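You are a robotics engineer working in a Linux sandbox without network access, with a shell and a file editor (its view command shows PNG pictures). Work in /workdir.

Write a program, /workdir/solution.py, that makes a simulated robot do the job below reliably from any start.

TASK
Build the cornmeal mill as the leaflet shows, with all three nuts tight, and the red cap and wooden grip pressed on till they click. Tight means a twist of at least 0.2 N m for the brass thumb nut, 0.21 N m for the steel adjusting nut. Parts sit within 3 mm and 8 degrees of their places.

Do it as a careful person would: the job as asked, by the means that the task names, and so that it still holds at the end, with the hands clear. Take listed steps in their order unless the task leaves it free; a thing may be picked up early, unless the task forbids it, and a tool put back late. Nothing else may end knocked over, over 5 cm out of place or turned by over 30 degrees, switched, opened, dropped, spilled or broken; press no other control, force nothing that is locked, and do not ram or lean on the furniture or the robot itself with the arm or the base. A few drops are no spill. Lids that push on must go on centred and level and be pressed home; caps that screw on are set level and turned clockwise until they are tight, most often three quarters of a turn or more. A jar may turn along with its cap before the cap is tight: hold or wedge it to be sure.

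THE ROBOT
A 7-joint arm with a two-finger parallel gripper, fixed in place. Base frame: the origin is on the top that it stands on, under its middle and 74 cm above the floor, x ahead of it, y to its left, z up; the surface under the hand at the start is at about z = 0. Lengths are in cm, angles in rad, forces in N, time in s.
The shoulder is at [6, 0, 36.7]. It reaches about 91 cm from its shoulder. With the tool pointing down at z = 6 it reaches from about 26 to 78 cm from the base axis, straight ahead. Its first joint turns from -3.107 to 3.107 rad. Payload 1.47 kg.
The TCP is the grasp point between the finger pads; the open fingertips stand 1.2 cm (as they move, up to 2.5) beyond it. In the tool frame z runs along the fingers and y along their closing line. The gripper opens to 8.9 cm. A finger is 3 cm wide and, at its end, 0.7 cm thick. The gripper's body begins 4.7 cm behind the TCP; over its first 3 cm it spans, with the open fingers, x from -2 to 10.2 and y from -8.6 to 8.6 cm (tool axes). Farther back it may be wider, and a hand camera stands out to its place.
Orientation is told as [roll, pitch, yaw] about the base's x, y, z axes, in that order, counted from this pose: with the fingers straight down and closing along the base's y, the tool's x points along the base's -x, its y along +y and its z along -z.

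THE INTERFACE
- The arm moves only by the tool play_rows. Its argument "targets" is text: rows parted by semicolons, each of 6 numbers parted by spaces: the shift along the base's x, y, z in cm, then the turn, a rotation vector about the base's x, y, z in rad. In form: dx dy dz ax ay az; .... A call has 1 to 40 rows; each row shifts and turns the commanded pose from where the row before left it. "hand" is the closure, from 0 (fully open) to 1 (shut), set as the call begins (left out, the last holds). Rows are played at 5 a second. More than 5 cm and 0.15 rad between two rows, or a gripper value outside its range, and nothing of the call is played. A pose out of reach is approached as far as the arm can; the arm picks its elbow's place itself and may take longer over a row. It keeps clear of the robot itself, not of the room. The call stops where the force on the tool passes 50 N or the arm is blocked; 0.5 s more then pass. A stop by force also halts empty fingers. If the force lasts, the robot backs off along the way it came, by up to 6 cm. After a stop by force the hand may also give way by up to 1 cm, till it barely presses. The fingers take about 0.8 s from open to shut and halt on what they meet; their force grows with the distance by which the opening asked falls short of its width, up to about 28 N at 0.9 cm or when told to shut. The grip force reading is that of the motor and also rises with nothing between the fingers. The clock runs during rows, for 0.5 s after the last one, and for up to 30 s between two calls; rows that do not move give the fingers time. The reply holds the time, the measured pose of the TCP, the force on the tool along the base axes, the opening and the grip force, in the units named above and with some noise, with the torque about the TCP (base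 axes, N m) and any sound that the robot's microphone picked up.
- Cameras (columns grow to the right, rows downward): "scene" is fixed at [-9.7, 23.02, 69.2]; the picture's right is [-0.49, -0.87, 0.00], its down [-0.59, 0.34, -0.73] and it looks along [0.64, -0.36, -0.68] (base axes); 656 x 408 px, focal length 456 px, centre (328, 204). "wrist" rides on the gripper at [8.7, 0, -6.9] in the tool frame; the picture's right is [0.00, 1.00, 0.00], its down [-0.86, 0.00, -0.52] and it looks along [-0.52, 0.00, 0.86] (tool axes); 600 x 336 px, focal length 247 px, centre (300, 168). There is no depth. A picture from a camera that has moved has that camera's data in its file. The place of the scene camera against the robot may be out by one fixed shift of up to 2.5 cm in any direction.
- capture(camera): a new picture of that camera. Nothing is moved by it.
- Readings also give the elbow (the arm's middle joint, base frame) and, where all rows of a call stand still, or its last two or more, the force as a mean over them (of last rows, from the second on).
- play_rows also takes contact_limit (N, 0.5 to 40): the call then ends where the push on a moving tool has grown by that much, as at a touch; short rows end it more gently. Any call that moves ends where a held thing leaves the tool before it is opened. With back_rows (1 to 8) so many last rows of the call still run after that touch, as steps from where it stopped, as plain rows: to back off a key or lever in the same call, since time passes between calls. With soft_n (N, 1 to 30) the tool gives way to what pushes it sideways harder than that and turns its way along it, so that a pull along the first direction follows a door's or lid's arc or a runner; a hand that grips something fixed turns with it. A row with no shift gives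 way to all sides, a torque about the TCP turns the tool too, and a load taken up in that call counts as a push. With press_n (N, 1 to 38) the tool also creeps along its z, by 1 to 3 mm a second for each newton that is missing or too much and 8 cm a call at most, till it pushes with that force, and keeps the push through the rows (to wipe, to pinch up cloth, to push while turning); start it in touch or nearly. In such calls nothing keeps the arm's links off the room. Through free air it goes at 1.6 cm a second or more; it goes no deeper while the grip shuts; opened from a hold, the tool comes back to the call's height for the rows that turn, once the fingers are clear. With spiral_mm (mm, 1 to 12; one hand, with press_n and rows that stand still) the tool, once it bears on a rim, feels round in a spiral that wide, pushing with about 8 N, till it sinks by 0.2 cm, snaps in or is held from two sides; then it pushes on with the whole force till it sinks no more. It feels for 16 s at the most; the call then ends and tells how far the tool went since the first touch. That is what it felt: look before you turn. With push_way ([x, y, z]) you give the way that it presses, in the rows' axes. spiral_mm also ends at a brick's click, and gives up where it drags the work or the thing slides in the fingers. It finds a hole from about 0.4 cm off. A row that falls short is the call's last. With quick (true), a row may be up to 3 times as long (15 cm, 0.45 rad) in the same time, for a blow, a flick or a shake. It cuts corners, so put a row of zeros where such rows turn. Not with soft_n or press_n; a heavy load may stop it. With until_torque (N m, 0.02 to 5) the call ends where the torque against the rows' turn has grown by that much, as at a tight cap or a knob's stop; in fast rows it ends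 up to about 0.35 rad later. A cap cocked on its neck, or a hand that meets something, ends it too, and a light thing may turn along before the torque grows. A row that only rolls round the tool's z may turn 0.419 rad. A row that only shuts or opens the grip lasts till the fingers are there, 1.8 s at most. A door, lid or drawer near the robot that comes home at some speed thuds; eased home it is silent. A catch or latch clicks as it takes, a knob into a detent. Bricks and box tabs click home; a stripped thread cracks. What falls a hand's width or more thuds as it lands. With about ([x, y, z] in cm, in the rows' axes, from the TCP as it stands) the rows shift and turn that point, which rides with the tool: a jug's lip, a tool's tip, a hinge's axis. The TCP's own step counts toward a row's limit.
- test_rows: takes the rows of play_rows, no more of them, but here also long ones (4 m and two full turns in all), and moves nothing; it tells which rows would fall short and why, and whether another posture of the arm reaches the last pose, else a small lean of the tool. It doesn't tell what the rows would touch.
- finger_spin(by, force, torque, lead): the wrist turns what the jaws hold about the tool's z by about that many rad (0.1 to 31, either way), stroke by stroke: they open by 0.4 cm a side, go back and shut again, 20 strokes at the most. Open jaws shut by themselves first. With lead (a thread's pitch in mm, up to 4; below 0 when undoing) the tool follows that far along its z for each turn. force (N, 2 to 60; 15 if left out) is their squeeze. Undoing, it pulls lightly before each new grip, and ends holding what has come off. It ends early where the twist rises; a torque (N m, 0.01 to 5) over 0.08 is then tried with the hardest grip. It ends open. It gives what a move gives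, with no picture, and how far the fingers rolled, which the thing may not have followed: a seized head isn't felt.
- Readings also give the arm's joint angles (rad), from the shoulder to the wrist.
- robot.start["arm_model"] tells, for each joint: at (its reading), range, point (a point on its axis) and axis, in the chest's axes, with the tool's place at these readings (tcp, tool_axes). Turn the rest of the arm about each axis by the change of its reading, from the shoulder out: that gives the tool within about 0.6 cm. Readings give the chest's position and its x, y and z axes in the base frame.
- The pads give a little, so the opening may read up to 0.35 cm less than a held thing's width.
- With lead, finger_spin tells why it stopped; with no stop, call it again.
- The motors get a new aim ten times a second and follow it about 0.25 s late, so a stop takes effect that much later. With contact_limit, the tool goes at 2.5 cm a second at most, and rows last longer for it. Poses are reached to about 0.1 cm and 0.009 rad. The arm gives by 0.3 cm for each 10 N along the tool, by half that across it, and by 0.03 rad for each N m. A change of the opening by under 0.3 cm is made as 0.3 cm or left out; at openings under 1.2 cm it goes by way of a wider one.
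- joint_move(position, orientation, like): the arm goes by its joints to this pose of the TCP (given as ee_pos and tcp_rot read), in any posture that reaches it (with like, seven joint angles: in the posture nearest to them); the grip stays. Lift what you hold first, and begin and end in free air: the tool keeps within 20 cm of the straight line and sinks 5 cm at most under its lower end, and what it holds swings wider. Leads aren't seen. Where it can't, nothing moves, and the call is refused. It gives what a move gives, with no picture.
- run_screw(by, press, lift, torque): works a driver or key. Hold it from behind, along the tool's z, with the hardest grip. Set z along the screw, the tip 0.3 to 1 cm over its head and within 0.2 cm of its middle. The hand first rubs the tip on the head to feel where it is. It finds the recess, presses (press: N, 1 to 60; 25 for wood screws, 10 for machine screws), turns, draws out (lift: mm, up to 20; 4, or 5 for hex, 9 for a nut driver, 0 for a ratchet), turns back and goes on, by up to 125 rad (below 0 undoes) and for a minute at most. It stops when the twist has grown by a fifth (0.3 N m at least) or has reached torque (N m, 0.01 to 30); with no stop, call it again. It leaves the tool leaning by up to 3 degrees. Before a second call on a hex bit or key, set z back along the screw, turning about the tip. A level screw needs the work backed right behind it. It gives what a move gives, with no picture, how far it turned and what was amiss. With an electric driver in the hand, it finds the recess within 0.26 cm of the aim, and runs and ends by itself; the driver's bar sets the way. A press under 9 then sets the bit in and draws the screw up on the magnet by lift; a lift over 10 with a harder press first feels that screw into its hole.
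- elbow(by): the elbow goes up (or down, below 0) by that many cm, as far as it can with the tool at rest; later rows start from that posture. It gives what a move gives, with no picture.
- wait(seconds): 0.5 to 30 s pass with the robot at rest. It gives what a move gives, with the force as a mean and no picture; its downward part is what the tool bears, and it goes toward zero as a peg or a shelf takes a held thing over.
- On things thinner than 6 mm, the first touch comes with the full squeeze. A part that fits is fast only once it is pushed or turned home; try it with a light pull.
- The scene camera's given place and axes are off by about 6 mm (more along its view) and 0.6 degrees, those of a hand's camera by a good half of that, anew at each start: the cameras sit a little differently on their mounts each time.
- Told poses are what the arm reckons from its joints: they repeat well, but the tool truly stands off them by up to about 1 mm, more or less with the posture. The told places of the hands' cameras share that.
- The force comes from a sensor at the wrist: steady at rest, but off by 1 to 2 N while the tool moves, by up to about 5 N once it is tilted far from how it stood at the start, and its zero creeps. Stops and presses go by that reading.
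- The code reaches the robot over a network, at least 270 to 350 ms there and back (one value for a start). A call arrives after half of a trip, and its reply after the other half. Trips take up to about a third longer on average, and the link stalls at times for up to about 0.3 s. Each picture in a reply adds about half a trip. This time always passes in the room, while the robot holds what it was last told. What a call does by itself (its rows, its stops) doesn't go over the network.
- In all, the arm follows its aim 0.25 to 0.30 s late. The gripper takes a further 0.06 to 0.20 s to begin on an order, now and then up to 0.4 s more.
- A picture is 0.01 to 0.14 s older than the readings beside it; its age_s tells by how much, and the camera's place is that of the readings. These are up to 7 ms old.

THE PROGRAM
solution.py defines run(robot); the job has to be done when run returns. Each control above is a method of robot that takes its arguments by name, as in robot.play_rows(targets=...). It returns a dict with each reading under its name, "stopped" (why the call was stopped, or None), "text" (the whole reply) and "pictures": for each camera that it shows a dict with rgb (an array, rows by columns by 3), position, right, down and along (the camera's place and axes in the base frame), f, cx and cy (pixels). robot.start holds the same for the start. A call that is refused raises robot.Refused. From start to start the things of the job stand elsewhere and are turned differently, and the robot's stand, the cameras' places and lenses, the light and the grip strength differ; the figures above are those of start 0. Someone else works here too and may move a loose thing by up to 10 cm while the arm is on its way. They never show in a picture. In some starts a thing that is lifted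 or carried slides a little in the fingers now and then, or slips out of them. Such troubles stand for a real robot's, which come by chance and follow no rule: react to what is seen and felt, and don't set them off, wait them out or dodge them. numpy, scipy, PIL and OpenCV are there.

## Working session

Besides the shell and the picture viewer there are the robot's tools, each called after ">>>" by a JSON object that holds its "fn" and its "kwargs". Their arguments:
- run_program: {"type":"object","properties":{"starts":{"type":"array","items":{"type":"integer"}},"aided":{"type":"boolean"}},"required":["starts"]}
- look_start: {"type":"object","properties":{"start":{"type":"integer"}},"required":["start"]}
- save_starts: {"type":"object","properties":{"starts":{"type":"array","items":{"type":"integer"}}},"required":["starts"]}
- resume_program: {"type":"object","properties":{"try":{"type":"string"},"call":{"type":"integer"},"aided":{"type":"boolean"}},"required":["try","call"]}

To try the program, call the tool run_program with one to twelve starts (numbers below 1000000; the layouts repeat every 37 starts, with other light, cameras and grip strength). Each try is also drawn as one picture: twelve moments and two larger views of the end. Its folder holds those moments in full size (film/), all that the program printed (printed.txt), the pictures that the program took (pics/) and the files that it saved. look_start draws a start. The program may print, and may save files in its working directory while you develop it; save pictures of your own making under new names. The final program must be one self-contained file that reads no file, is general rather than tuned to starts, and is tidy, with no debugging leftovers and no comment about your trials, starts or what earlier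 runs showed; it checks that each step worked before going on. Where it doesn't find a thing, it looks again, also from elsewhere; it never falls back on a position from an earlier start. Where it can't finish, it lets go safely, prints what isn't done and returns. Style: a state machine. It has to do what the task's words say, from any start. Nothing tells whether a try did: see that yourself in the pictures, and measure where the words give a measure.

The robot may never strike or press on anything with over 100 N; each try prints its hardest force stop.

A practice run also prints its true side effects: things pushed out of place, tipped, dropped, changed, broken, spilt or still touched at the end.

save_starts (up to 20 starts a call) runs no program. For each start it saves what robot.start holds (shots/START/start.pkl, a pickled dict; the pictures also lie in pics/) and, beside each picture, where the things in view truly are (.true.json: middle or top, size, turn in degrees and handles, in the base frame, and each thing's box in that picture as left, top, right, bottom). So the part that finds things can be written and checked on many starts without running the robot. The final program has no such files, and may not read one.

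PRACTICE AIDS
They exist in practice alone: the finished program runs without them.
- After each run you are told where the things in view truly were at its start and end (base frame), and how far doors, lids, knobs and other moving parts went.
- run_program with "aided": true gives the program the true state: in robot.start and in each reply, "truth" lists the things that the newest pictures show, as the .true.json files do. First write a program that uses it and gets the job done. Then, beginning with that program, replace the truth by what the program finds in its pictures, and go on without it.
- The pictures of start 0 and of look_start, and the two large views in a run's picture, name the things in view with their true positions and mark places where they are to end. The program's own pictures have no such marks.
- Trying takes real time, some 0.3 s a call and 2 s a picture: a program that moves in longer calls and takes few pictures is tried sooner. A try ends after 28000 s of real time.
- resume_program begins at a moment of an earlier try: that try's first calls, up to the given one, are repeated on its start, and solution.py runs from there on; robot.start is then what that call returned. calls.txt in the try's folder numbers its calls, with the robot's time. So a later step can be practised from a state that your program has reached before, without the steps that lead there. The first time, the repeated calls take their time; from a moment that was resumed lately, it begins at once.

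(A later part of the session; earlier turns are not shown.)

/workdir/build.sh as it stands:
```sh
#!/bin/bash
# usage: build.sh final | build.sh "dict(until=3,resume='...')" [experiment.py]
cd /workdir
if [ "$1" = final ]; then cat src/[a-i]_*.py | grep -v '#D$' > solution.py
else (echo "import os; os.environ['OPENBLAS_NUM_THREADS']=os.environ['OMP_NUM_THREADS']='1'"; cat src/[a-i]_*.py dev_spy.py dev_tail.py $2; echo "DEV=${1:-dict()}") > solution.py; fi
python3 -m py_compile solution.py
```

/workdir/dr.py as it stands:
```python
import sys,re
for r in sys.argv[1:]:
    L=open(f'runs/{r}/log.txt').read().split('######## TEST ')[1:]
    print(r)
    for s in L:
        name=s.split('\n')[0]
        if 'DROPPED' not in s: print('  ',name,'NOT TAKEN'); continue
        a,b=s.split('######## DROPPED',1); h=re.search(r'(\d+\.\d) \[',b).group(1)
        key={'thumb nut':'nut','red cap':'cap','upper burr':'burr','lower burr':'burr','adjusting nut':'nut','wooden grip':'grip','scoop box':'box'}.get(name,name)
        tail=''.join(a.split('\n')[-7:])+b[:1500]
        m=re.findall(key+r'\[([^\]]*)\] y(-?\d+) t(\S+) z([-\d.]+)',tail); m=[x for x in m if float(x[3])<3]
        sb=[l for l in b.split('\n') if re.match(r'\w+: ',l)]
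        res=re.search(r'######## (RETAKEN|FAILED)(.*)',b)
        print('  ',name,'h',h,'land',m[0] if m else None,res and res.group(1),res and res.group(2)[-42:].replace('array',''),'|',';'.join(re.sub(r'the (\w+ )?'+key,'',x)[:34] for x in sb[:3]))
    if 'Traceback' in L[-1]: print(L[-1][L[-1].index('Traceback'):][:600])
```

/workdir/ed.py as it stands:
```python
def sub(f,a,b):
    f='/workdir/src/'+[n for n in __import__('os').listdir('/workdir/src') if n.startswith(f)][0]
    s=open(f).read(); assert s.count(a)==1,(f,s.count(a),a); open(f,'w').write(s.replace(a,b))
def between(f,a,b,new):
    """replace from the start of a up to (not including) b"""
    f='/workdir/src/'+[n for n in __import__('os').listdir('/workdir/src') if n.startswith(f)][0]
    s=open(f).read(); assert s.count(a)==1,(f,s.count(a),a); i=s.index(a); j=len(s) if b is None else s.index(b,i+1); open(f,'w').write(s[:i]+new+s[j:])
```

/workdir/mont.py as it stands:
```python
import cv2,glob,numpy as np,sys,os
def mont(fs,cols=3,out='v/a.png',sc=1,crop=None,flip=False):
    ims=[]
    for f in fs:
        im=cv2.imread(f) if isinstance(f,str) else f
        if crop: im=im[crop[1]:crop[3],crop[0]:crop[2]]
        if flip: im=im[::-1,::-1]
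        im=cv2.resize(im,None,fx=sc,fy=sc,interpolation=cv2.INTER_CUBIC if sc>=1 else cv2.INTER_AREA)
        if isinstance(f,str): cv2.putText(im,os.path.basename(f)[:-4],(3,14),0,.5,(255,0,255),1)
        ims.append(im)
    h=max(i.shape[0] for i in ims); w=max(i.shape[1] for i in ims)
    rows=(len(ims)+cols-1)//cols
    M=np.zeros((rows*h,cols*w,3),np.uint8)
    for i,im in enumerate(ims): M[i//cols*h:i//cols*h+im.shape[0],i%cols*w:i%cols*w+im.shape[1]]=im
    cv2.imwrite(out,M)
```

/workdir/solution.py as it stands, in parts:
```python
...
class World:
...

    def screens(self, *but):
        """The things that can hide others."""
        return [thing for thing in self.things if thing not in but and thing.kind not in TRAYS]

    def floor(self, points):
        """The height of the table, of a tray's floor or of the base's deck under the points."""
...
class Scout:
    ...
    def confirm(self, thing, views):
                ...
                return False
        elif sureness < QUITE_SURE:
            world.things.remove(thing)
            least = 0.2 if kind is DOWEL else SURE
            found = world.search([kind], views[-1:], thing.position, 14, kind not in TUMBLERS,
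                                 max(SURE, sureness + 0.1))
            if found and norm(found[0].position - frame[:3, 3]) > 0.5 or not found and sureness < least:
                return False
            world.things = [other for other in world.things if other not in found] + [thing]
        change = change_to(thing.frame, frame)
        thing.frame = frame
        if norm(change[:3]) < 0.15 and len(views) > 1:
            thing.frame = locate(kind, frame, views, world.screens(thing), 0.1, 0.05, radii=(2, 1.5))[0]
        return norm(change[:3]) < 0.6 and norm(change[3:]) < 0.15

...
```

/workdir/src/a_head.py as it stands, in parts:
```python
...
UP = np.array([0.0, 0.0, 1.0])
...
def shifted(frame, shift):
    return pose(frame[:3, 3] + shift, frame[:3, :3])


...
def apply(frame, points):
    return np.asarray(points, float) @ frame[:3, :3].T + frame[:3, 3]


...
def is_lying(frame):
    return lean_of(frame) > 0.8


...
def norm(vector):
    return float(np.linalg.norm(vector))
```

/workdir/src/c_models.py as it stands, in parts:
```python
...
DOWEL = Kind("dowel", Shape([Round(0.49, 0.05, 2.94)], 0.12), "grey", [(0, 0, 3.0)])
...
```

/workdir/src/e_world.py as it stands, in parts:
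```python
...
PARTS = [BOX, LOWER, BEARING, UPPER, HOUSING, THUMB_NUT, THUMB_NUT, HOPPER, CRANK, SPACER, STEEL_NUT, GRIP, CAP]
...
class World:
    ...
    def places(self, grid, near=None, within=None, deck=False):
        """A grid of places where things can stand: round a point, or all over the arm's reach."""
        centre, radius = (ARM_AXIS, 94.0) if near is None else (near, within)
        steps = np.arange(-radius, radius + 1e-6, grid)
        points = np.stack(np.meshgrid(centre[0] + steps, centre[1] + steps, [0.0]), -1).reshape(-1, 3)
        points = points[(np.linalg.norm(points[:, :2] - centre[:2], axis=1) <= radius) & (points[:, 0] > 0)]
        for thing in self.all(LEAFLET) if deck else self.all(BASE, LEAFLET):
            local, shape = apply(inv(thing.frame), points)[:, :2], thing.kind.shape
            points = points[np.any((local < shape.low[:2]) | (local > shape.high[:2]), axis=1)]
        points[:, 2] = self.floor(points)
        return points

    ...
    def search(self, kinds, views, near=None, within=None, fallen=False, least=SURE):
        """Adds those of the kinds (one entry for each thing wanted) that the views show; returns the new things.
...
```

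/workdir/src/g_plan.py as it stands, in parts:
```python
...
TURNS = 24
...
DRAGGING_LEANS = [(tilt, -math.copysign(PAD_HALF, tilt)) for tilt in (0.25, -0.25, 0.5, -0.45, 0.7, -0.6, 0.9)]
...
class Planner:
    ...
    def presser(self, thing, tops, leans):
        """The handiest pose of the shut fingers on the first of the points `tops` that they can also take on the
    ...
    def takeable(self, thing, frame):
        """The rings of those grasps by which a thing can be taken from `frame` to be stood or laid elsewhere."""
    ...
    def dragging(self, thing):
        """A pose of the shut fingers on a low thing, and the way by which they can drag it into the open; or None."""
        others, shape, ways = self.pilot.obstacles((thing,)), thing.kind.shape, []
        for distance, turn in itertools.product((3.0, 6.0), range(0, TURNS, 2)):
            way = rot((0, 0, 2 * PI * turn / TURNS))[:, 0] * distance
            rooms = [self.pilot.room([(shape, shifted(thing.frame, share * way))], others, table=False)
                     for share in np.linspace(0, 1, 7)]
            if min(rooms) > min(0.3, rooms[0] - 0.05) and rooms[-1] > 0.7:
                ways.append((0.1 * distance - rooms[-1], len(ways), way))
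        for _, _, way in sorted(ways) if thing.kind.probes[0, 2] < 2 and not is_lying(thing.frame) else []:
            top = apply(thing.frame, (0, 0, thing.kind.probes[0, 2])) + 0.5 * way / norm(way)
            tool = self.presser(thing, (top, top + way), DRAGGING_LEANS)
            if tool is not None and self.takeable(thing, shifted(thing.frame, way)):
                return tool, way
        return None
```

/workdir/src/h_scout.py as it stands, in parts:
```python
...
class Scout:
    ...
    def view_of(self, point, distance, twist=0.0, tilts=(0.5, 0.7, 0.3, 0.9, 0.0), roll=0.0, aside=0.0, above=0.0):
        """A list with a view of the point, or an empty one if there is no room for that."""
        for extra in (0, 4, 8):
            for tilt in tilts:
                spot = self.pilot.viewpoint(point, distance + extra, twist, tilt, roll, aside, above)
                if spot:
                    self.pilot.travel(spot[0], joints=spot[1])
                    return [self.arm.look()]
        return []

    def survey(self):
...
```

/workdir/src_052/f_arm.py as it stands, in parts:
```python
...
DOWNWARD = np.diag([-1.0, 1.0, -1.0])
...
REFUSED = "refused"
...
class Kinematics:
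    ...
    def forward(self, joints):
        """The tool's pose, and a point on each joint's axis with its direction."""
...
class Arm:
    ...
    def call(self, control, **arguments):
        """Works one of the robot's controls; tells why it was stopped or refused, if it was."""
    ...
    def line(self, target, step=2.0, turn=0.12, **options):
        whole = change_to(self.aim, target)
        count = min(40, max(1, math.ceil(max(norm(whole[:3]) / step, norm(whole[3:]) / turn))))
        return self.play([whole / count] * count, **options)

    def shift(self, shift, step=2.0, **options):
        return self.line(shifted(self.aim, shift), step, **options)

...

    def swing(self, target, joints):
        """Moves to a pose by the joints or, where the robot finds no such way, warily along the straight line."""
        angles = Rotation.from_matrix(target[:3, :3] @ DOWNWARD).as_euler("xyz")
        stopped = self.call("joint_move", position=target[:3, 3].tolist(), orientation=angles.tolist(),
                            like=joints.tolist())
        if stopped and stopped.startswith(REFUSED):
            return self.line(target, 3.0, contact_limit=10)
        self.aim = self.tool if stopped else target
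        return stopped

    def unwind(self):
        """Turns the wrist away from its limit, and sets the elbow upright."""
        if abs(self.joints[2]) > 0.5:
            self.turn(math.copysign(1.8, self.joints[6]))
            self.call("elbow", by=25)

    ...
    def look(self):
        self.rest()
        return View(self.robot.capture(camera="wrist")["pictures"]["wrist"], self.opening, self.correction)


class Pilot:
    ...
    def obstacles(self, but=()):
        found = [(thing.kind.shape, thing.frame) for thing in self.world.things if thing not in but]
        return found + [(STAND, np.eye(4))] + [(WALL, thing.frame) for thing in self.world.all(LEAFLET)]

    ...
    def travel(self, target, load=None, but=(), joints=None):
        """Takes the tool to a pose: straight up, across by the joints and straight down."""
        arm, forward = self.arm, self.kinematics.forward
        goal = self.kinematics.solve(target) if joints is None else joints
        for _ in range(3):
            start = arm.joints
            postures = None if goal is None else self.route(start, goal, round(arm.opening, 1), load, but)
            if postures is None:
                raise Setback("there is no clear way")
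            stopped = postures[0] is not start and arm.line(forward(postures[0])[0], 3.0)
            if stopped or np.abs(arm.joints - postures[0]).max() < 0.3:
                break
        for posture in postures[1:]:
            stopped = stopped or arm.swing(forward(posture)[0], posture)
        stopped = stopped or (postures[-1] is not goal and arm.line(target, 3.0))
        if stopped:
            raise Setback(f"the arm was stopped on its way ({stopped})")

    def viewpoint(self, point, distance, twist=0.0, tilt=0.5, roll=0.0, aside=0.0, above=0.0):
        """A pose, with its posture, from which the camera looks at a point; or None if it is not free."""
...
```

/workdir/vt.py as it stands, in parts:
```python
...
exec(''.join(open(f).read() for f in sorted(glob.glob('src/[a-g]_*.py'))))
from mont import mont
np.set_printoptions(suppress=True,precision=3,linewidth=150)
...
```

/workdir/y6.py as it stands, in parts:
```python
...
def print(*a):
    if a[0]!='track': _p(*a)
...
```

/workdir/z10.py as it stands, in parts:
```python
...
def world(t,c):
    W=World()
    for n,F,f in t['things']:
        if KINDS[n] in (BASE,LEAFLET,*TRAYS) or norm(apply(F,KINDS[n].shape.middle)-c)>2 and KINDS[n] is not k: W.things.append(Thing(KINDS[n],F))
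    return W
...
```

```bash
cd /workdir; python3 dr.py 059_start{0,1,5,6} | cut -c1-150; for s in 0 1 5 6; do echo; echo S$s; grep -hE '^(########|inspect|[a-z_]+: |Trace|== park)' runs/059_start$s/log.txt | grep -v TEST | cut -c1-110 | uniq | head -48; done
```

```text
059_start0
   thumb nut h 7.0 land ('28.3, 13.4, 1.3', '-45', '0', '0.4') RETAKEN  thumb nut', ([0.04, 0.05, 0.01]), 0) | 
   thumb nut h 6.0 land ('32.9, 7.4, 1.3', '-47', '0', '0.4') RETAKEN umb nut', ([ 0.14,  0.05, -0.  ]), 0) | 
   thumb nut h 6.1 land ('28.7, 13.6, 1.3', '-47', '0', '0.4') RETAKEN  thumb nut', ([0.09, 0.01, 0.05]), 0) | 
   thumb nut h 11.3 land ('31.1, 6.8, 1.7', '-81', '90', '-0.1') FAILED  thumb nut 9  | drag:  can't be reached;drag:  can't be reached;drag:  can't b
059_start1
   thumb nut h 10.4 land ('16.7, 29.8, 1.3', '3', '0', '0.4') RETAKEN umb nut', ([ 0.01,  0.04, -0.01]), 0) | 
   thumb nut h 9.0 land ('11.0, 30.1, 1.5', '-9', '50', '-0.4') RETAKEN umb nut', ([-0.01,  0.03,  0.  ]), 0) | 
   thumb nut h 8.6 land ('17.2, 29.6, 1.3', '6', '0', '0.4') RETAKEN umb nut', ([ 0.01, -0.02,  0.06]), 0) | 
   thumb nut h 10.1 land ('21.1, 45.6, 1.3', '101', '0', '0.4') RETAKEN umb nut', ([ 0.08, -0.03, -0.01]), 0) | 
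   hopper h 10.6 land ('74.7, 34.3, 3.2', '-14', '57', '-2.3') RETAKEN  hopper', ([ 0.06, -0.08, -0.04]), 1) | grasp: the fingers have missed 
   hopper h 10.0 land ('76.9, 31.5, 3.2', '-11', '57', '-2.6') RETAKEN  hopper', ([ 0.05, -0.12,  0.04]), 1) | grasp: the fingers have missed 
059_start5
   thumb nut h 6.3 land ('22.9, 28.5, 1.7', '16', '90', '0.3') RETAKEN umb nut', ([ 0.03, -0.02,  0.07]), 0) | seek: the arm was stopped on its w;gras
   thumb nut h 8.0 land ('16.0, 29.5, 1.3', '12', '0', '0.4') RETAKEN  thumb nut', ([0.06, 0.01, 0.05]), 0) | 
   thumb nut h 9.6 land ('29.4, 39.3, 1.9', '-44', '129', '-0.1') RETAKEN b nut', ([-0.17, -0.39, -0.02]), 180) | approach:  is not where it was
   thumb nut h 11.7 land ('13.2, 33.1, 1.3', '57', '180', '0.4') FAILED  thumb nut 9  | grasp: the fingers have missed ;grasp: the fingers have missed
059_start6
   thumb nut h 6.1 land ('33.8, 8.3, 1.3', '-25', '0', '0.4') RETAKEN umb nut', ([ 0.06, -0.04,  0.01]), 0) | approach: the fingers met somethin
   thumb nut h 5.3 land ('28.7, 13.1, 1.3', '-39', '0', '0.4') RETAKEN  thumb nut', ([0.01, 0.03, 0.03]), 0) | 
   thumb nut h 6.1 land ('34.3, 8.3, 1.3', '-31', '0', '0.4') RETAKEN umb nut', ([ 0.02,  0.  , -0.01]), 0) | 
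   thumb nut h 11.4 land ('29.0, 13.7, 1.3', '-53', '0', '0.4') RETAKEN umb nut', ([-0.03,  0.06,  0.04]), 0) | 
   hopper h 11.6 land ('85.8, -27.2, 3.3', '-85', '179', '1.1') FAILED  hopper 9  | seek:  is not in sight;grasp: the fingers have missed ;approach:  

S0
######## DROPPED thumb nut 7.0 [28.144 13.263  3.393]
inspect 3 0.87 0 [28.159 13.279  1.3  ] [0.87, 0.57, 0.32, 0.58]
######## RETAKEN thumb nut 0 ('brass thumb nut', array([0.04, 0.05, 0.01]), 0)
######## DROPPED thumb nut 6.0 [33.052  8.268  3.449]
inspect 3 0.86 0 [32.725  7.327  1.3  ] [0.86, 0.51, 0.16, 0.56]
######## RETAKEN thumb nut 0 ('brass thumb nut', array([ 0.14,  0.05, -0.  ]), 0)
######## DROPPED thumb nut 6.1 [28.176 13.319  3.334]
inspect 3 0.87 0 [28.542 13.56   1.3  ] [0.87, 0.56, 0.31, 0.58]
######## RETAKEN thumb nut 0 ('brass thumb nut', array([0.09, 0.01, 0.05]), 0)
######## DROPPED thumb nut 11.3 [32.759  7.302  3.391]
inspect 3 0.58 90 [30.948  6.807  1.63 ] [0.41, 0.41, 0.58, 0.33]
drag: the thumb nut can't be reached
inspect 3 0.57 90 [30.98   6.793  1.63 ] [0.4, 0.43, 0.57, 0.35]
drag: the thumb nut can't be reached
inspect 3 0.57 90 [30.959  6.812  1.63 ] [0.4, 0.39, 0.57, 0.31]
drag: the thumb nut can't be reached
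inspect 3 0.59 90 [30.95   6.818  1.63 ] [0.41, 0.41, 0.59, 0.34]
drag: the thumb nut can't be reached
inspect 3 0.57 90 [30.95  6.8   1.63] [0.41, 0.43, 0.57, 0.34]
drag: the thumb nut can't be reached
inspect 3 0.57 90 [30.953  6.796  1.63 ] [0.4, 0.43, 0.57, 0.34]
drag: the thumb nut can't be reached
inspect 3 0.57 90 [30.964  6.802  1.63 ] [0.39, 0.42, 0.57, 0.34]
drag: the thumb nut can't be reached
inspect 3 0.59 90 [30.954  6.798  1.63 ] [0.42, 0.42, 0.59, 0.35]
drag: the thumb nut can't be reached
inspect 3 0.58 90 [30.943  6.802  1.63 ] [0.39, 0.43, 0.58, 0.34]
drag: the thumb nut can't be reached
######## FAILED thumb nut 9 

S1
######## DROPPED thumb nut 10.4 [18.011 29.971  3.47 ]
inspect 3 0.86 0 [16.749 29.777  1.3  ] [0.86, 0.59, 0.38, 0.5]
######## RETAKEN thumb nut 0 ('brass thumb nut', array([ 0.01,  0.04, -0.01]), 0)
######## DROPPED thumb nut 9.0 [10.996 29.963  3.385]
inspect 3 0.82 51 [10.997 30.139  1.534] [0.63, 0.82, 0.36, 0.52]
== park thumb nut
inspect 3 0.89 0 [21.421 45.989  1.3  ] [0.89, 0.54, 0.27, 0.63]
######## RETAKEN thumb nut 0 ('brass thumb nut', array([-0.01,  0.03,  0.  ]), 0)
######## DROPPED thumb nut 8.6 [16.751 29.715  3.374]
inspect 3 0.86 0 [17.208 29.652  1.3  ] [0.86, 0.59, 0.38, 0.58]
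######## RETAKEN thumb nut 0 ('brass thumb nut', array([ 0.01, -0.02,  0.06]), 0)
######## DROPPED thumb nut 10.1 [21.31  45.944  3.332]
inspect 3 0.89 0 [21.132 45.666  1.3  ] [0.89, 0.55, 0.23, 0.62]
######## RETAKEN thumb nut 0 ('brass thumb nut', array([ 0.08, -0.03, -0.01]), 0)
######## DROPPED hopper 10.6 [77.2   33.595  3.446]
inspect 3 0.32 57 [30.884 46.077  3.291] [0.18, 0.32, 0, 0]
inspect 3 0.71 57 [74.797 34.297  3.291] [0.29, 0.71, 0, 0]
grasp: the fingers have missed the hopper
== park hopper
inspect 3 0.63 57 [68.926 28.017  3.291] [0.18, 0.63, 0, 0]
== park hopper
inspect 3 0.81 0 [74.951 31.934  2.5  ] [0.81, 0.38, 0, 0]
######## RETAKEN hopper 1 ('cream hopper', array([ 0.06, -0.08, -0.04]), 1)
######## DROPPED hopper 10.0 [74.727 31.94   3.32 ]
inspect 3 0.28 57 [79.653 38.314  3.291] [0.27, 0.28, 0, 0]
inspect 3 0.62 57 [76.939 31.454  3.291] [0.23, 0.62, 0, 0]
grasp: the fingers have missed the hopper
== park hopper
inspect 3 0.63 57 [68.937 28.132  3.291] [0.17, 0.63, 0, 0]
== park hopper
inspect 3 0.82 0 [74.968 31.865  2.5  ] [0.82, 0.39, 0, 0]
######## RETAKEN hopper 1 ('cream hopper', array([ 0.05, -0.12,  0.04]), 1)

S5
######## DROPPED thumb nut 6.3 [22.982 29.959  3.381]
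inspect 3 0.57 90 [22.898 28.439  1.63 ] [0.42, 0.38, 0.57, 0.35]
== park thumb nut
inspect 3 0.57 90 [74.439 26.929  1.63 ] [0.38, 0.43, 0.57, 0.35]
== park thumb nut
seek: the arm was stopped on its way (row 4 (row 4: the arm would meet the robot's body; short by 1.4 cm and 0
inspect 3 0.91 0 [30.261 35.977  1.3  ] [0.91, 0.51, 0.22, 0.64]
grasp: the thumb nut has left the fingers
inspect 3 0.82 0 [30.233 35.952  1.3  ] [0.82, 0.52, 0.2, 0.6]
######## RETAKEN thumb nut 2 ('brass thumb nut', array([ 0.03, -0.02,  0.07]), 0)
######## DROPPED thumb nut 8.0 [15.973 29.949  3.345]
inspect 3 0.84 0 [16.038 29.494  1.3  ] [0.84, 0.55, 0.37, 0.51]
######## RETAKEN thumb nut 0 ('brass thumb nut', array([0.06, 0.01, 0.05]), 0)
######## DROPPED thumb nut 9.6 [30.128 35.939  3.344]
inspect 3 0.58 0 [29.465 39.56   1.3  ] [0.58, 0.49, 0.25, 0.33]
== park thumb nut
approach: the thumb nut is not where it was
######## RETAKEN thumb nut 1 ('brass thumb nut', array([-0.17, -0.39, -0.02]), 180)
######## DROPPED thumb nut 11.7 [16.04  29.381  3.379]
inspect 3 0.78 180 [13.301 33.046  1.3  ] [0.59, 0.39, 0.26, 0.78]
grasp: the fingers have missed the thumb nut
drag: the thumb nut can't be reached
inspect 3 0.74 180 [13.46  33.091  1.3  ] [0.62, 0.4, 0.25, 0.74]
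drag: the thumb nut can't be reached
######## FAILED thumb nut 9 

S6
######## DROPPED thumb nut 6.1 [33.333  8.216  3.408]
inspect 3 0.9 0 [33.767  8.265  1.3  ] [0.9, 0.53, 0.17, 0.57]
approach: the fingers met something over the thumb nut
######## RETAKEN thumb nut 1 ('brass thumb nut', array([ 0.06, -0.04,  0.01]), 0)
######## DROPPED thumb nut 5.3 [28.558 13.352  3.359]
inspect 3 0.86 0 [28.624 13.039  1.3  ] [0.86, 0.55, 0.28, 0.56]
######## RETAKEN thumb nut 0 ('brass thumb nut', array([0.01, 0.03, 0.03]), 0)
######## DROPPED thumb nut 6.1 [33.813  8.244  3.416]
inspect 3 0.89 0 [34.275  8.354  1.3  ] [0.89, 0.72, 0.16, 0.57]
######## RETAKEN thumb nut 0 ('brass thumb nut', array([ 0.02,  0.  , -0.01]), 0)
######## DROPPED thumb nut 11.4 [28.6   13.051  3.347]
inspect 3 0.86 0 [28.94  13.674  1.3  ] [0.86, 0.52, 0.27, 0.55]
######## RETAKEN thumb nut 0 ('brass thumb nut', array([-0.03,  0.06,  0.04]), 0)
######## DROPPED hopper 11.6 [ 78.193 -30.961   3.364]
inspect 3 0.23 57 [ 83.466 -29.139   3.291] [0.2, 0.23, 0, 0]
inspect 3 0.32 57 [ 83.03  -26.705   3.291] [0.17, 0.32, 0, 0]
inspect 3 0.34 56 [25.954  5.283  3.34 ] [0.21, 0.34, 0, 0]
inspect 3 0.16 57 [ 0.465 25.106  2.891] [0, 0.16, 0, 0]
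inspect 3 0.29 57 [ 60.815 -29.063   3.291] [0.23, 0.29, 0, 0]
inspect 3 0.43 63 [30.017  0.392  3.365] [0, 0.43, 0, 0]
seek: the hopper is not in sight
inspect 3 0.24 57 [ 83.453 -29.1     3.291] [0.21, 0.24, 0, 0]
inspect 3 0.26 57 [ 85.584 -24.051   3.291] [0.18, 0.26, 0, 0]
inspect 3 0.5 61 [30.983 -0.648  3.386] [0.13, 0.5, 0, 0]
grasp: the fingers have missed the hopper
approach: the hopper is not where it was
inspect 3 0.19 57 [  3.679 -41.66    2.891] [0.12, 0.19, 0, 0]
inspect 3 0.38 57 [23.742  9.895  3.291] [0.19, 0.38, 0, 0]
inspect 3 0.32 57 [ 83.015 -26.575   3.291] [0.17, 0.32, 0, 0]
inspect 3 0.29 57 [ 83.157 -26.682   3.291] [0.18, 0.29, 0, 0]
inspect 3 0.25 57 [ 83.206 -25.643   3.291] [0.17, 0.25, 0, 0]
inspect 3 0.29 57 [ 82.851 -26.981   3.291] [0.18, 0.29, 0, 0]
inspect 3 0.16 57 [ 0.465 25.077  2.891] [0, 0.16, 0, 0]
inspect 3 0.26 57 [ 60.101 -28.754   3.291] [0.24, 0.26, 0, 0]
seek: the hopper is not in sight
inspect 3 0.22 57 [  6.226 -41.739   2.891] [0.12, 0.22, 0, 0]
inspect 3 0.23 57 [  2.902 -40.728   2.891] [0, 0.23, 0, 0]
inspect 2 0.28 0 [2.017 0.863 2.1  ] [0.28, 0.13, 0, 0]
inspect 3 0.33 57 [ 83.002 -26.668   3.291] [0.17, 0.33, 0, 0]
seek: the arm was stopped on its way (stopped in row 12: the force on the tool changed by as much as was asked
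######## FAILED hopper 9 
```

```bash
cd /workdir && grep -n 'stopped on its way' -B32 runs/059_start6/log.txt | cut -c1-210 | tail -40; tail -12 runs/059_start6/log.txt | cut -c1-200
```

```text
830-  #655 t1329.2 wait {seconds: 0.5} -> [2.63, -36.18, 19.82] [0.002, 0.497, 1.478] F [0.0, 0.2, -0.3] M [-0.05, 0.01, -0.01] o 0.0 22.5    
831-  #656 capture
832-  #657 t1333.4 joint_move {like: [-1.98, -0.02, 0.02, 2.51, 0.73, 0.8, -2.15]} -> [-0.49, -38.08, 19.75] [0.002, 0.501, 2.782] F [-0.6, 0.8, -0.2] M [-0.11, -0.08, -0.06] o 0.0 22.5 [-1.831, -0.017, -0.127,
833-  #658 t1334.8 wait {seconds: 0.5} -> [-0.49, -38.09, 19.76] [0.002, 0.501, 2.78] F [-0.6, 0.8, -0.2] M [-0.12, -0.09, -0.05] o 0.0 22.5    
834-  #659 capture
835-  #660 t1339.0 joint_move {like: [-1.59, -0.02, -0.07, 2.51, -0.0, 0.8, -0.0]} -> [2.75, -35.1, 17.8] [-0.004, -0.157, 1.482] F [-0.6, -0.5, 0.0] M [0.08, -0.09, -0.01] o 0.0 22.7 [-1.665, -0.016, 0.0, 2.51
836-  #661 t1342.6 joint_move {like: [-1.35, -0.02, -0.02, 2.51, -0.73, 0.8, 2.15]} -> [5.41, -38.65, 19.76] [0.001, 0.501, 0.174] F [-0.3, -0.7, -0.1] M [0.1, -0.03, -0.06] o 0.0 23.0 [-1.501, -0.016, 0.133, 2
837-  #662 t1344.0 wait {seconds: 0.5} -> [5.38, -38.63, 19.75] [0.001, 0.501, 0.176] F [-0.4, -0.6, 0.0] M [0.09, -0.04, -0.05] o 0.0 22.5    
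838-  #663 capture
839-inspect 3 0.23 57 [  2.902 -40.728   2.891] [0, 0.23, 0, 0]
840-  #664 t1349.6 joint_move {like: [-0.71, -0.05, 0.08, 2.51, -0.77, 0.68, 1.87]} -> [35.36, -29.65, 21.61] [0.002, 0.482, 1.253] F [-0.2, -0.1, -0.1] M [0.0, 0.0, 0.0] o 0.0 22.8 [-0.721, -0.049, 0.093, 2.50
841-  #665 t1351.6 joint_move {like: [0.09, -0.09, 0.02, 2.51, -0.81, 0.55, 1.59]} -> [50.52, 0.46, 23.92] [0.002, 0.503, 2.337] F [0.2, 1.1, 0.0] M [-0.11, 0.01, -0.05] o 0.0 22.6 [0.084, -0.084, 0.035, 2.506,
842-  #666 t1353.0 wait {seconds: 0.5} -> [50.43, 0.32, 23.91] [0.0, 0.501, 2.335] F [-0.4, 0.5, 0.0] M [-0.07, -0.04, -0.03] o 0.0 22.7    
843-  #667 capture
844-inspect 2 0.28 0 [2.017 0.863 2.1  ] [0.28, 0.13, 0, 0]
845-  #668 t1358.1 play_rows {targets: (1, [-0.061, 0.08, 2.962, 0.0, -0.001, 0.003])} -> [50.42, 0.42, 26.95] [-0.001, 0.501, 2.337] F [-0.1, 0.7, 0.2] M [-0.11, -0.01, -0.05] o 0.0 22.7    
846-  #669 t1361.0 joint_move {like: [-0.05, 0.53, -0.18, 1.62, -0.44, 0.71, 1.17]} -> [70.33, -19.15, 26.95] [0.002, 0.498, 2.077] F [-0.2, 0.6, -0.2] M [-0.09, -0.03, -0.02] o 0.0 22.9 [-0.042, 0.534, -0.195,
847-  #670 t1363.0 play_rows {targets: (1, [0.006, -0.008, -2.962, -0.0, -0.0, -0.0])} -> [70.34, -19.35, 23.94] [0.002, 0.498, 2.077] F [-0.4, 0.1, -0.1] M [-0.04, -0.04, 0.0] o 0.0 22.9    
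848-  #671 t1364.4 wait {seconds: 0.5} -> [70.34, -19.36, 23.95] [0.002, 0.498, 2.077] F [-0.3, 0.5, -0.3] M [-0.08, -0.04, -0.01] o 0.0 22.4    
849-  #672 capture
850-  #673 t1368.8 joint_move {like: [-0.33, 0.98, 0.0, 1.12, -0.0, 0.55, 0.0]} -> [80.99, -25.85, 20.15] [0.002, 0.497, 2.81] F [-0.3, 0.5, -0.2] M [-0.07, -0.05, -0.03] o 0.0 22.8 [-0.332, 0.984, 0.002, 1.107
851-  #674 t1370.2 wait {seconds: 0.5} -> [80.98, -25.84, 20.16] [0.004, 0.497, 2.81] F [-0.2, 0.5, -0.1] M [-0.07, -0.03, -0.04] o 0.0 22.2    
852-  #675 capture
853-  #676 t1373.1 joint_move {like: [-0.49, 1.17, 0.16, 0.73, 0.25, 0.89, -0.9]} -> [80.92, -27.76, 20.1] [-0.001, 0.501, -2.822] F [-0.5, 0.3, -0.1] M [-0.04, -0.05, -0.05] o 0.0 22.7 [-0.496, 1.175, 0.164, 0
854-  #677 t1374.4 wait {seconds: 0.5} -> [80.94, -27.74, 20.14] [0.0, 0.499, -2.824] F [-0.1, 0.3, 0.3] M [-0.06, 0.01, -0.03] o 0.0 22.5    
855-  #678 capture
856-  #679 t1378.2 joint_move {like: [-0.17, 1.17, -0.16, 0.73, -0.25, 0.89, 0.9]} -> [82.19, -24.23, 20.23] [0.004, 0.501, 2.166] F [-0.3, 0.3, -0.4] M [-0.07, -0.05, -0.01] o 0.0 22.5 [-0.157, 1.176, -0.192, 
857-  #680 t1379.6 wait {seconds: 0.5} -> [82.18, -24.25, 20.2] [0.004, 0.501, 2.166] F [-0.3, 0.2, -0.4] M [-0.06, -0.04, 0.0] o 0.0 22.6    
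858-  #681 capture
859-inspect 3 0.33 57 [ 83.002 -26.668   3.291] [0.17, 0.33, 0, 0]
860-  #682 joint_move {'position': [29.80491512041514, 12.974115714239192, 23.92590053973509], 'orientation': [7.82722165748595e-07, 0.5000019826400823, 2.754407427478173], 'like': [0.6155512697961277, -0.80780
861-  #683 t1396.8 play_rows {targets: (22, [-52.372, 37.23, 3.749, 0.0, 0.0, 0.594]), contact_limit: 10} -> [56.65, -6.24, 22.15] [-0.005, 0.504, 2.45] F [1.1, -0.6, 1.6] M [-0.08, 0.01, -0.05] o 0.0 22.6  sto
862:seek: the arm was stopped on its way (stopped in row 12: the force on the tool changed by as much as was asked; the commanded pose now lies on the row's line, as far along as the tool got)
  #677 t1374.4 wait {seconds: 0.5} -> [80.94, -27.74, 20.14] [0.0, 0.499, -2.824] F [-0.1, 0.3, 0.3] M [-0.06, 0.01, -0.03] o 0.0 22.5    
  #678 capture
  #679 t1378.2 joint_move {like: [-0.17, 1.17, -0.16, 0.73, -0.25, 0.89, 0.9]} -> [82.19, -24.23, 20.23] [0.004, 0.501, 2.166] F [-0.3, 0.3, -0.4] M [-0.07, -0.05, -0.01] o 0.0 22.5 [-0.157, 1.176, -0
  #680 t1379.6 wait {seconds: 0.5} -> [82.18, -24.25, 20.2] [0.004, 0.501, 2.166] F [-0.3, 0.2, -0.4] M [-0.06, -0.04, 0.0] o 0.0 22.6    
  #681 capture
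inspect 3 0.33 57 [ 83.002 -26.668   3.291] [0.17, 0.33, 0, 0]
  #682 joint_move {'position': [29.80491512041514, 12.974115714239192, 23.92590053973509], 'orientation': [7.82722165748595e-07, 0.5000019826400823, 2.754407427478173], 'like': [0.6155512697961277, -0
  #683 t1396.8 play_rows {targets: (22, [-52.372, 37.23, 3.749, 0.0, 0.0, 0.594]), contact_limit: 10} -> [56.65, -6.24, 22.15] [-0.005, 0.504, 2.45] F [1.1, -0.6, 1.6] M [-0.08, 0.01, -0.05] o 0.0 22.
seek: the arm was stopped on its way (stopped in row 12: the force on the tool changed by as much as was asked; the commanded pose now lies on the row's line, as far along as the tool got)
== finish hopper
######## FAILED hopper 9 
cpu 164
```

```bash
cd /workdir && sed -n 860p runs/059_start6/log.txt | cut -c200-900; grep -l "REFUSED\|efused" runs/0[45]*/log.txt | wc -l; grep -h "joint_move {'position'" runs/0[45]*/log.txt | sed -E "s/.*\]\} *//" | cut -c1-150 | sed -E 's/[0-9.]+/N/g' | sort | uniq -c; grep -c "joint_move {'position'" runs/0[45]*/log.txt | grep -v ':0'
```

```text
0.8078093092145012, 0.20129041263485345, 3.0497375320254347, -0.47132938514000633, 0.7360162222271195, 1.4860928753864027]} REFUSED it found no way there; nothing moved
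11
     29 REFUSED it found no way there; nothing moved
runs/042_start5/log.txt:1
runs/048_start11/log.txt:1
runs/056_start1/log.txt:5
runs/056_start2/log.txt:4
runs/056_start4/log.txt:3
runs/056_start5/log.txt:3
runs/056_start6/log.txt:3
runs/057_start2/log.txt:1
runs/057_start4/log.txt:3
runs/059_start5/log.txt:2
runs/059_start6/log.txt:3
```

```bash
cd /workdir && python3 - <<'EOF'
import re,glob,numpy as np
np.set_printoptions(suppress=True,precision=2,linewidth=170)
seen=set()
for f in sorted(glob.glob('runs/0[45]*/log.txt')):
    L=open(f).read().split('\n')
    for i,l in enumerate(L):
        if "joint_move {'position'" in l:
            d=eval(l[l.index('{'):l.index('}')+1]); nxt=L[i+1]
            prev=next((re.search(r'like: (\[[^\]]*\])',x).group(1) for x in L[i-1::-1] if 'like: [' in x),'')
            key=tuple(np.round(d['like'],1))
            if key in seen: continue
            seen.add(key)
            print(f[5:16],np.array(d['position']).round(0),np.array(d['like']),'from',prev,'STOP' if 'stop' in nxt or 'short' in nxt else '')
mx=[]
for f in sorted(glob.glob('runs/05[028]*/log.txt')):
    mx+= [eval(m)[3] for m in re.findall(r'like: (\[[^\]]*\])',open(f).read())]
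mx=np.array(mx); print(len(mx),[(t,(mx>t).sum()) for t in (2.7,2.8,2.9,2.95,3.0)])
EOF
```

```text
042_start5/ [ 28. -28.  35.] [-0.9  -0.77  0.    2.8  -0.    0.61  0.  ] from [-0.04, -0.77, 0.01, 2.8, 0.01, 0.61, -0.01] 
048_start11 [31. 40. 13.] [ 0.71  0.33  0.17  2.35  1.28  0.53 -0.67] from [1.06, 0.32, 0.06, 2.35, 1.68, 0.09, -1.88] 
056_start1/ [19. 37.  6.] [ 2.07  0.55 -0.59  2.39 -0.63  0.51  2.38] from [1.81, 0.39, -0.34, 2.4, -0.81, 0.66, 2.47] 
059_start5/ [39. 43. 22.] [ 0.92  0.21  0.    2.25 -0.46  0.34 -0.84] from [0.33, 0.68, 0.07, 2.0, -0.96, -0.74, 0.4] 
059_start5/ [28. 36. 24.] [ 1.21 -0.05 -0.    2.41 -0.66  0.81 -1.26] from [0.33, 0.68, 0.07, 2.0, -0.96, -0.74, 0.4] 
059_start6/ [30. 13. 24.] [ 0.62 -0.81  0.2   3.05 -0.47  0.74  1.49] from [-0.17, 1.17, -0.16, 0.73, -0.25, 0.89, 0.9] STOP
1344 [(2.7, np.int64(206)), (2.8, np.int64(112)), (2.9, np.int64(67)), (2.95, np.int64(40)), (3.0, np.int64(11))]
```

```bash
cd /workdir && cat > e1.py <<'EOF'
exec(open('ed.py').read())
between('f','''    def swing(self''','''    def unwind''','''    def swing(self, joints):
        """Moves to a posture by the joints or, where the robot finds no such way, warily along it by short lines."""
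        start, target = self.joints, self.kinematics.forward(joints)[0]
        angles = Rotation.from_matrix(target[:3, :3] @ DOWNWARD).as_euler("xyz")
        stopped = self.call("joint_move", position=target[:3, 3].tolist(), orientation=angles.tolist(),
                            like=joints.tolist())
        if stopped and stopped.startswith(REFUSED):
            tools = (self.kinematics.forward(posture)[0] for posture in np.linspace(start, joints, 7)[1:])
            return next(filter(None, (self.line(tool, 3.0, contact_limit=10) for tool in tools)), None)
        self.aim = self.tool if stopped else target
        return stopped

''')
sub('f','''arm.swing(forward(posture)[0], posture)''','''arm.swing(posture)''')
sub('h','''        """A list with a view of the point, or an empty one if there is no room for that."""
        for extra in (0, 4, 8):
            for tilt in tilts:
                spot = self.pilot.viewpoint(point, distance + extra, twist, tilt, roll, aside, above)
                if spot:
                    self.pilot.travel(spot[0], joints=spot[1])
                    return [self.arm.look()]
        return []
''','''        """A list with a view of the point, or an empty one if there is no room for that or no way there."""
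        spots = (self.pilot.viewpoint(point, distance + extra, twist, tilt, roll, aside, above)
                 for extra in (0, 4, 8) for tilt in tilts)
        for tool, joints in itertools.islice(filter(None, spots), 2):
            try:
                self.pilot.travel(tool, joints=joints)
                return [self.arm.look()]
            except Setback:
                self.arm.shift(3 * UP, 1.0, contact_limit=8)
        return []
''')
sub('e','''        points = points[(np.linalg.norm(points[:, :2] - centre[:2], axis=1) <= radius) & (points[:, 0] > 0)]
''','''        points = points[(np.linalg.norm(points[:, :2] - centre[:2], axis=1) <= radius) & (points[:, 0] > 0)
                        & (np.linalg.norm(points, axis=1) > 13)]
''')
sub('g','''        others, shape, ways = self.pilot.obstacles((thing,)), thing.kind.shape, []
        for distance, turn in itertools.product((3.0, 6.0), range(0, TURNS, 2)):
''','''        others, shape, ways = self.pilot.obstacles((thing,)), thing.kind.shape, []
        top, fallen = apply(thing.frame, (0, 0, thing.kind.probes[0, 2])), is_lying(thing.frame)
        if fallen:
            top = np.r_[apply(thing.frame, shape.middle)[:2], apply(thing.frame, shape.skin)[:, 2].max()]
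        if top[2] > (3.5 if fallen else 2.4):
            return None
        for distance, turn in itertools.product((3.0, 6.0), range(0, TURNS, 2)):
''')
sub('g','''        for _, _, way in sorted(ways) if thing.kind.probes[0, 2] < 2 and not is_lying(thing.frame) else []:
            top = apply(thing.frame, (0, 0, thing.kind.probes[0, 2])) + 0.5 * way / norm(way)
            tool = self.presser(thing, (top, top + way), DRAGGING_LEANS)
            if tool is not None and self.takeable(thing, shifted(thing.frame, way)):
''','''        for _, _, way in sorted(ways):
            touch = top + (0.0 if fallen else 0.5) * way / norm(way)
            tool = self.presser(thing, (touch, touch + way), DRAGGING_LEANS)
            if tool is not None and (fallen or self.takeable(thing, shifted(thing.frame, way))):
''')
EOF
python3 e1.py; grep -n "swing" src/*.py x*.py dev*.py | head; python3 - <<'EOF'
exec(open('/workdir/vt.py').read().replace("from mont import mont",""))
for k in PARTS+[DOWEL]: print(k.name,k.probes[0,2],end='; ')
EOF
```

```text
src/c_models.py:11:    """How far the fingertips stand beyond the TCP: they swing on links of 5.5 cm."""
src/f_arm.py:164:    def swing(self, joints):
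src/f_arm.py:292:            stopped = stopped or arm.swing(posture)
scoop box 2.43; lower burr 1.79; bearing 0.85; upper burr 1.6; housing 4.12; thumb nut 1.8; thumb nut 1.8; hopper 4.2; crank 1.17; spacer 0.85; adjusting nut 1.39; wooden grip 4.5; red cap 1.5; dowel 3.0; 
```

```bash
cd /workdir && cat > e1.py <<'EOF'
exec(open('ed.py').read())
sub('g','''        if top[2] > (3.5 if fallen else 2.4):
''','''        if top[2] - self.world.floor(top[None])[0] > (3.2 if fallen else 2.0):
''')
EOF
python3 e1.py; ./build.sh final; awk 'length>120{print FILENAME":"FNR": "length}' solution.py; grep -n 'DEBUG\|#D\|hook' solution.py; python3 -m pyflakes solution.py 2>&1 | head; python3 - <<'EOF'
import ast,re
s=open('/workdir/solution.py').read(); t=ast.parse(s)
names=[n.name for n in ast.walk(t) if isinstance(n,(ast.FunctionDef,ast.ClassDef))]+[x.id for n in t.body if isinstance(n,ast.Assign) for y in n.targets for x in ast.walk(y) if isinstance(x,ast.Name)]
print([n for n in set(names) if len(re.findall(r'\b'+n+r'\b',s))<2])
EOF
wc -l solution.py; cat src/b_solids.py | head -160
```

```text
python3.13: No module named pyflakes
[]
2323 solution.py
# ---------------------------------------------------------------- solids and their edges

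def line_samples(a, b, step):
    a, b = np.asarray(a, float), np.asarray(b, float)
    count = max(1, int(norm(b - a) / step + 0.37))
    points = a + (np.arange(count)[:, None] + 0.5) / count * (b - a)
    return points, np.tile((b - a) / norm(b - a), (count, 1))


def circle_samples(radius, z, at, step):
    count = max(14, min(72, int(2 * PI * radius / step + 0.37)))
    angle = (np.arange(count) + 0.5) * 2 * PI / count
    cos, sin, zero = np.cos(angle), np.sin(angle), np.zeros(count)
    return np.c_[at[0] + radius * cos, at[1] + radius * sin, zero + z], np.c_[-sin, cos, zero]


def ring_of(corners, z):
    points = [(*corner, z) for corner in corners]
    return list(zip(points, points[1:] + points[:1]))


def oblong(x0, x1, y0, y1):
    return [(x0, y0), (x1, y0), (x1, y1), (x0, y1)]


def hexagon(radius):
    return [(radius * math.cos(PI / 6 + k * PI / 3), radius * math.sin(PI / 6 + k * PI / 3)) for k in range(6)]


class Lines:
    """Straight edges without a body."""
    planes = None

    def __init__(self, segments):
        self.segments = segments

    def edges(self, eye, step):
        return [line_samples(a, b, step) for a, b in self.segments]


class Hole:
    """The rim of a round hole."""
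    planes = None

    def __init__(self, radius, z, at=(0, 0)):
        self.radius, self.z, self.at = radius, z, at

    def edges(self, eye, step):
        return [circle_samples(self.radius, self.z, self.at, step / 2)]


class Hull(Lines):
    """The convex body on some corners; only the given segments count as its visible edges."""

    def __init__(self, corners, segments=()):
        super().__init__(segments)
        corners = np.asarray(corners, float)
        hull = ConvexHull(corners)
        faces, first = np.unique(hull.equations.round(5), axis=0, return_index=True)
        self.planes = hull.equations[first] * [1, 1, 1, -1]
        on_face = np.abs(corners @ faces[:, :3].T + faces[:, 3]) < 2e-3
        self.frame = [(corners[i], corners[j]) for i in hull.vertices for j in hull.vertices
                      if i < j and np.sum(on_face[i] & on_face[j]) > 1]
        self.corners = corners[hull.vertices]

    def skin(self, step):
        return np.vstack([self.corners, self.corners.mean(0)] + [line_samples(a, b, step)[0] for a, b in self.frame])


class Round:
    """An upright cylinder or cone; `rims` tells whether its lower and its upper rim show as edges."""

    def __init__(self, radius, z0, z1, top=None, at=(0, 0), rims=(True, True)):
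        self.r0, self.r1 = radius, radius if top is None else top
        self.z0, self.z1, self.at, self.rims = z0, z1, np.asarray(at, float), rims
        self.slope = (self.r1 - self.r0) / (z1 - z0)
        angle = np.arange(20) * PI / 10
        normals = np.c_[np.cos(angle), np.sin(angle), np.full(20, -self.slope)]
        offsets = normals[:, :2] @ self.at + 0.985 * self.r0 - self.slope * z0
        sides = np.c_[normals, offsets] / math.hypot(1, self.slope)
        self.planes = np.vstack([sides, [0, 0, 1, z1], [0, 0, -1, -z0]])

    def side(self, angle, step):
        way = np.array([math.cos(angle), math.sin(angle)])
        return line_samples([*(self.at + self.r0 * way), self.z0], [*(self.at + self.r1 * way), self.z1], step)

    def edges(self, eye, step):
        found = [circle_samples(r, z, self.at, step)
                 for r, z, shown in zip((self.r0, self.r1), (self.z0, self.z1), self.rims) if shown]
        away = eye[:2] - self.at
        ratio = (self.r0 + self.slope * (eye[2] - self.z0)) / max(norm(away), 1e-6)
        if abs(ratio) < 0.97:
            found += [self.side(math.atan2(away[1], away[0]) + sign * math.acos(ratio), step) for sign in (-1, 1)]
        return found

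    def skin(self, step):
        return np.vstack([circle_samples(self.r0, self.z0, self.at, step)[0],
                          circle_samples(self.r1, self.z1, self.at, step)[0], [*self.at, (self.z0 + self.z1) / 2]]
                         + [self.side(k * PI / 3, step)[0] for k in range(6)])


def prism(corners, z0, z1, shown=True):
    segments = ring_of(corners, z0) + ring_of(corners, z1) + [((*c, z0), (*c, z1)) for c in corners]
    return Hull([(*c, z) for c in corners for z in (z0, z1)], segments if shown else ())


def block(x0, x1, y0, y1, z0, z1, shown=True):
    return prism(oblong(x0, x1, y0, y1), z0, z1, shown)


class Shape:
    """Solids and bodiless edges that make up one rigid thing. `step` is the spacing of its edge samples."""

    def __init__(self, pieces, step=0.2):
        self.pieces, self.step = pieces, step
        self.solids = [piece for piece in pieces if piece.planes is not None]
        self.skin = np.vstack([solid.skin(max(0.5, step)) for solid in self.solids] or [np.zeros((1, 3))])
        self.low, self.high = self.skin.min(0), self.skin.max(0)
        self.middle, self.radius = (self.low + self.high) / 2, norm(self.high - self.low) / 2

    def hides(self, points, eye, grow=-0.02):
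        """Which of the points the shape hides from the eye (all in its own frame)."""
        result = np.zeros(len(points), bool)
        rays = points - eye
        share = np.clip(rays @ (self.middle - eye) / (np.sum(rays * rays, 1) + 1e-9), 0, 1)
        if np.all(np.linalg.norm(eye + share[:, None] * rays - self.middle, axis=1) > self.radius + 0.2):
            return result
        for solid in self.solids:
            normals, offsets = solid.planes[:, :3], solid.planes[:, 3] + grow
            start = points @ normals.T - offsets
            change = normals @ eye - offsets - start
            change[np.abs(change) < 1e-9] = 1e-9
            crossing = -start / change
            enter = np.where(change < 0, crossing, 0).max(1)
            leave = np.where(change > 0, crossing, 1).min(1)
            result |= np.maximum(enter, 0) < np.minimum(leave, 0.88)
        return result

    def edges(self, eye, step=None):
        """Points on the edges that the eye sees, and the edges' directions there."""
        found = [edge for piece in self.pieces for edge in piece.edges(eye, step or self.step)]
        points, tangents = np.vstack([e[0] for e in found]), np.vstack([e[1] for e in found])
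        seen = ~self.hides(points, eye)
        return points[seen], tangents[seen]

    def distance(self, points, cap=3.0):
        """About how near the nearest of the points comes, up to `cap`; below zero if one is inside."""
        points = points[np.all((points > self.low - cap) & (points < self.high + cap), axis=1)]
        if not len(points):
            return cap
        return min(cap, *(float((points @ s.planes[:, :3].T - s.planes[:, 3]).max(1).min()) for s in self.solids))
```

```bash
cd /workdir && sed -i -E 's/(self\.world|world)\.things\.remove\(/\1.forget(/' src/*.py && cat > e1.py <<'EOF'
exec(open('ed.py').read())
sub('e','''    def screens(self''','''    def forget(self, *gone):
        self.things = [thing for thing in self.things if thing not in gone]

    def screens(self''')
sub('h','''            world.things = [other for other in world.things if other not in found] + [thing]
''','''            world.forget(*found)
            world.things.append(thing)
''')
EOF
python3 e1.py; grep -n 'forget(\|\.remove(' src/*.py; ./build.sh final; awk 'length>120{print FILENAME":"FNR": "length}' solution.py; cp solution.py final_060.py; cp -r src src_060
```

```text
src/e_world.py:40:    def forget(self, *gone):
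src/e_world.py:98:                wanted.remove(kind)
src/h_scout.py:114:            world.forget(thing)
src/h_scout.py:128:                world.forget(thing)
src/h_scout.py:134:                world.forget(thing)
src/h_scout.py:137:            world.forget(thing)
src/h_scout.py:143:            world.forget(*found)
src/h_scout.py:159:                    world.forget(thing)
src/i_job.py:230:                self.world.forget(thing)
src/i_job.py:542:        self.world.forget(self.thing)
```

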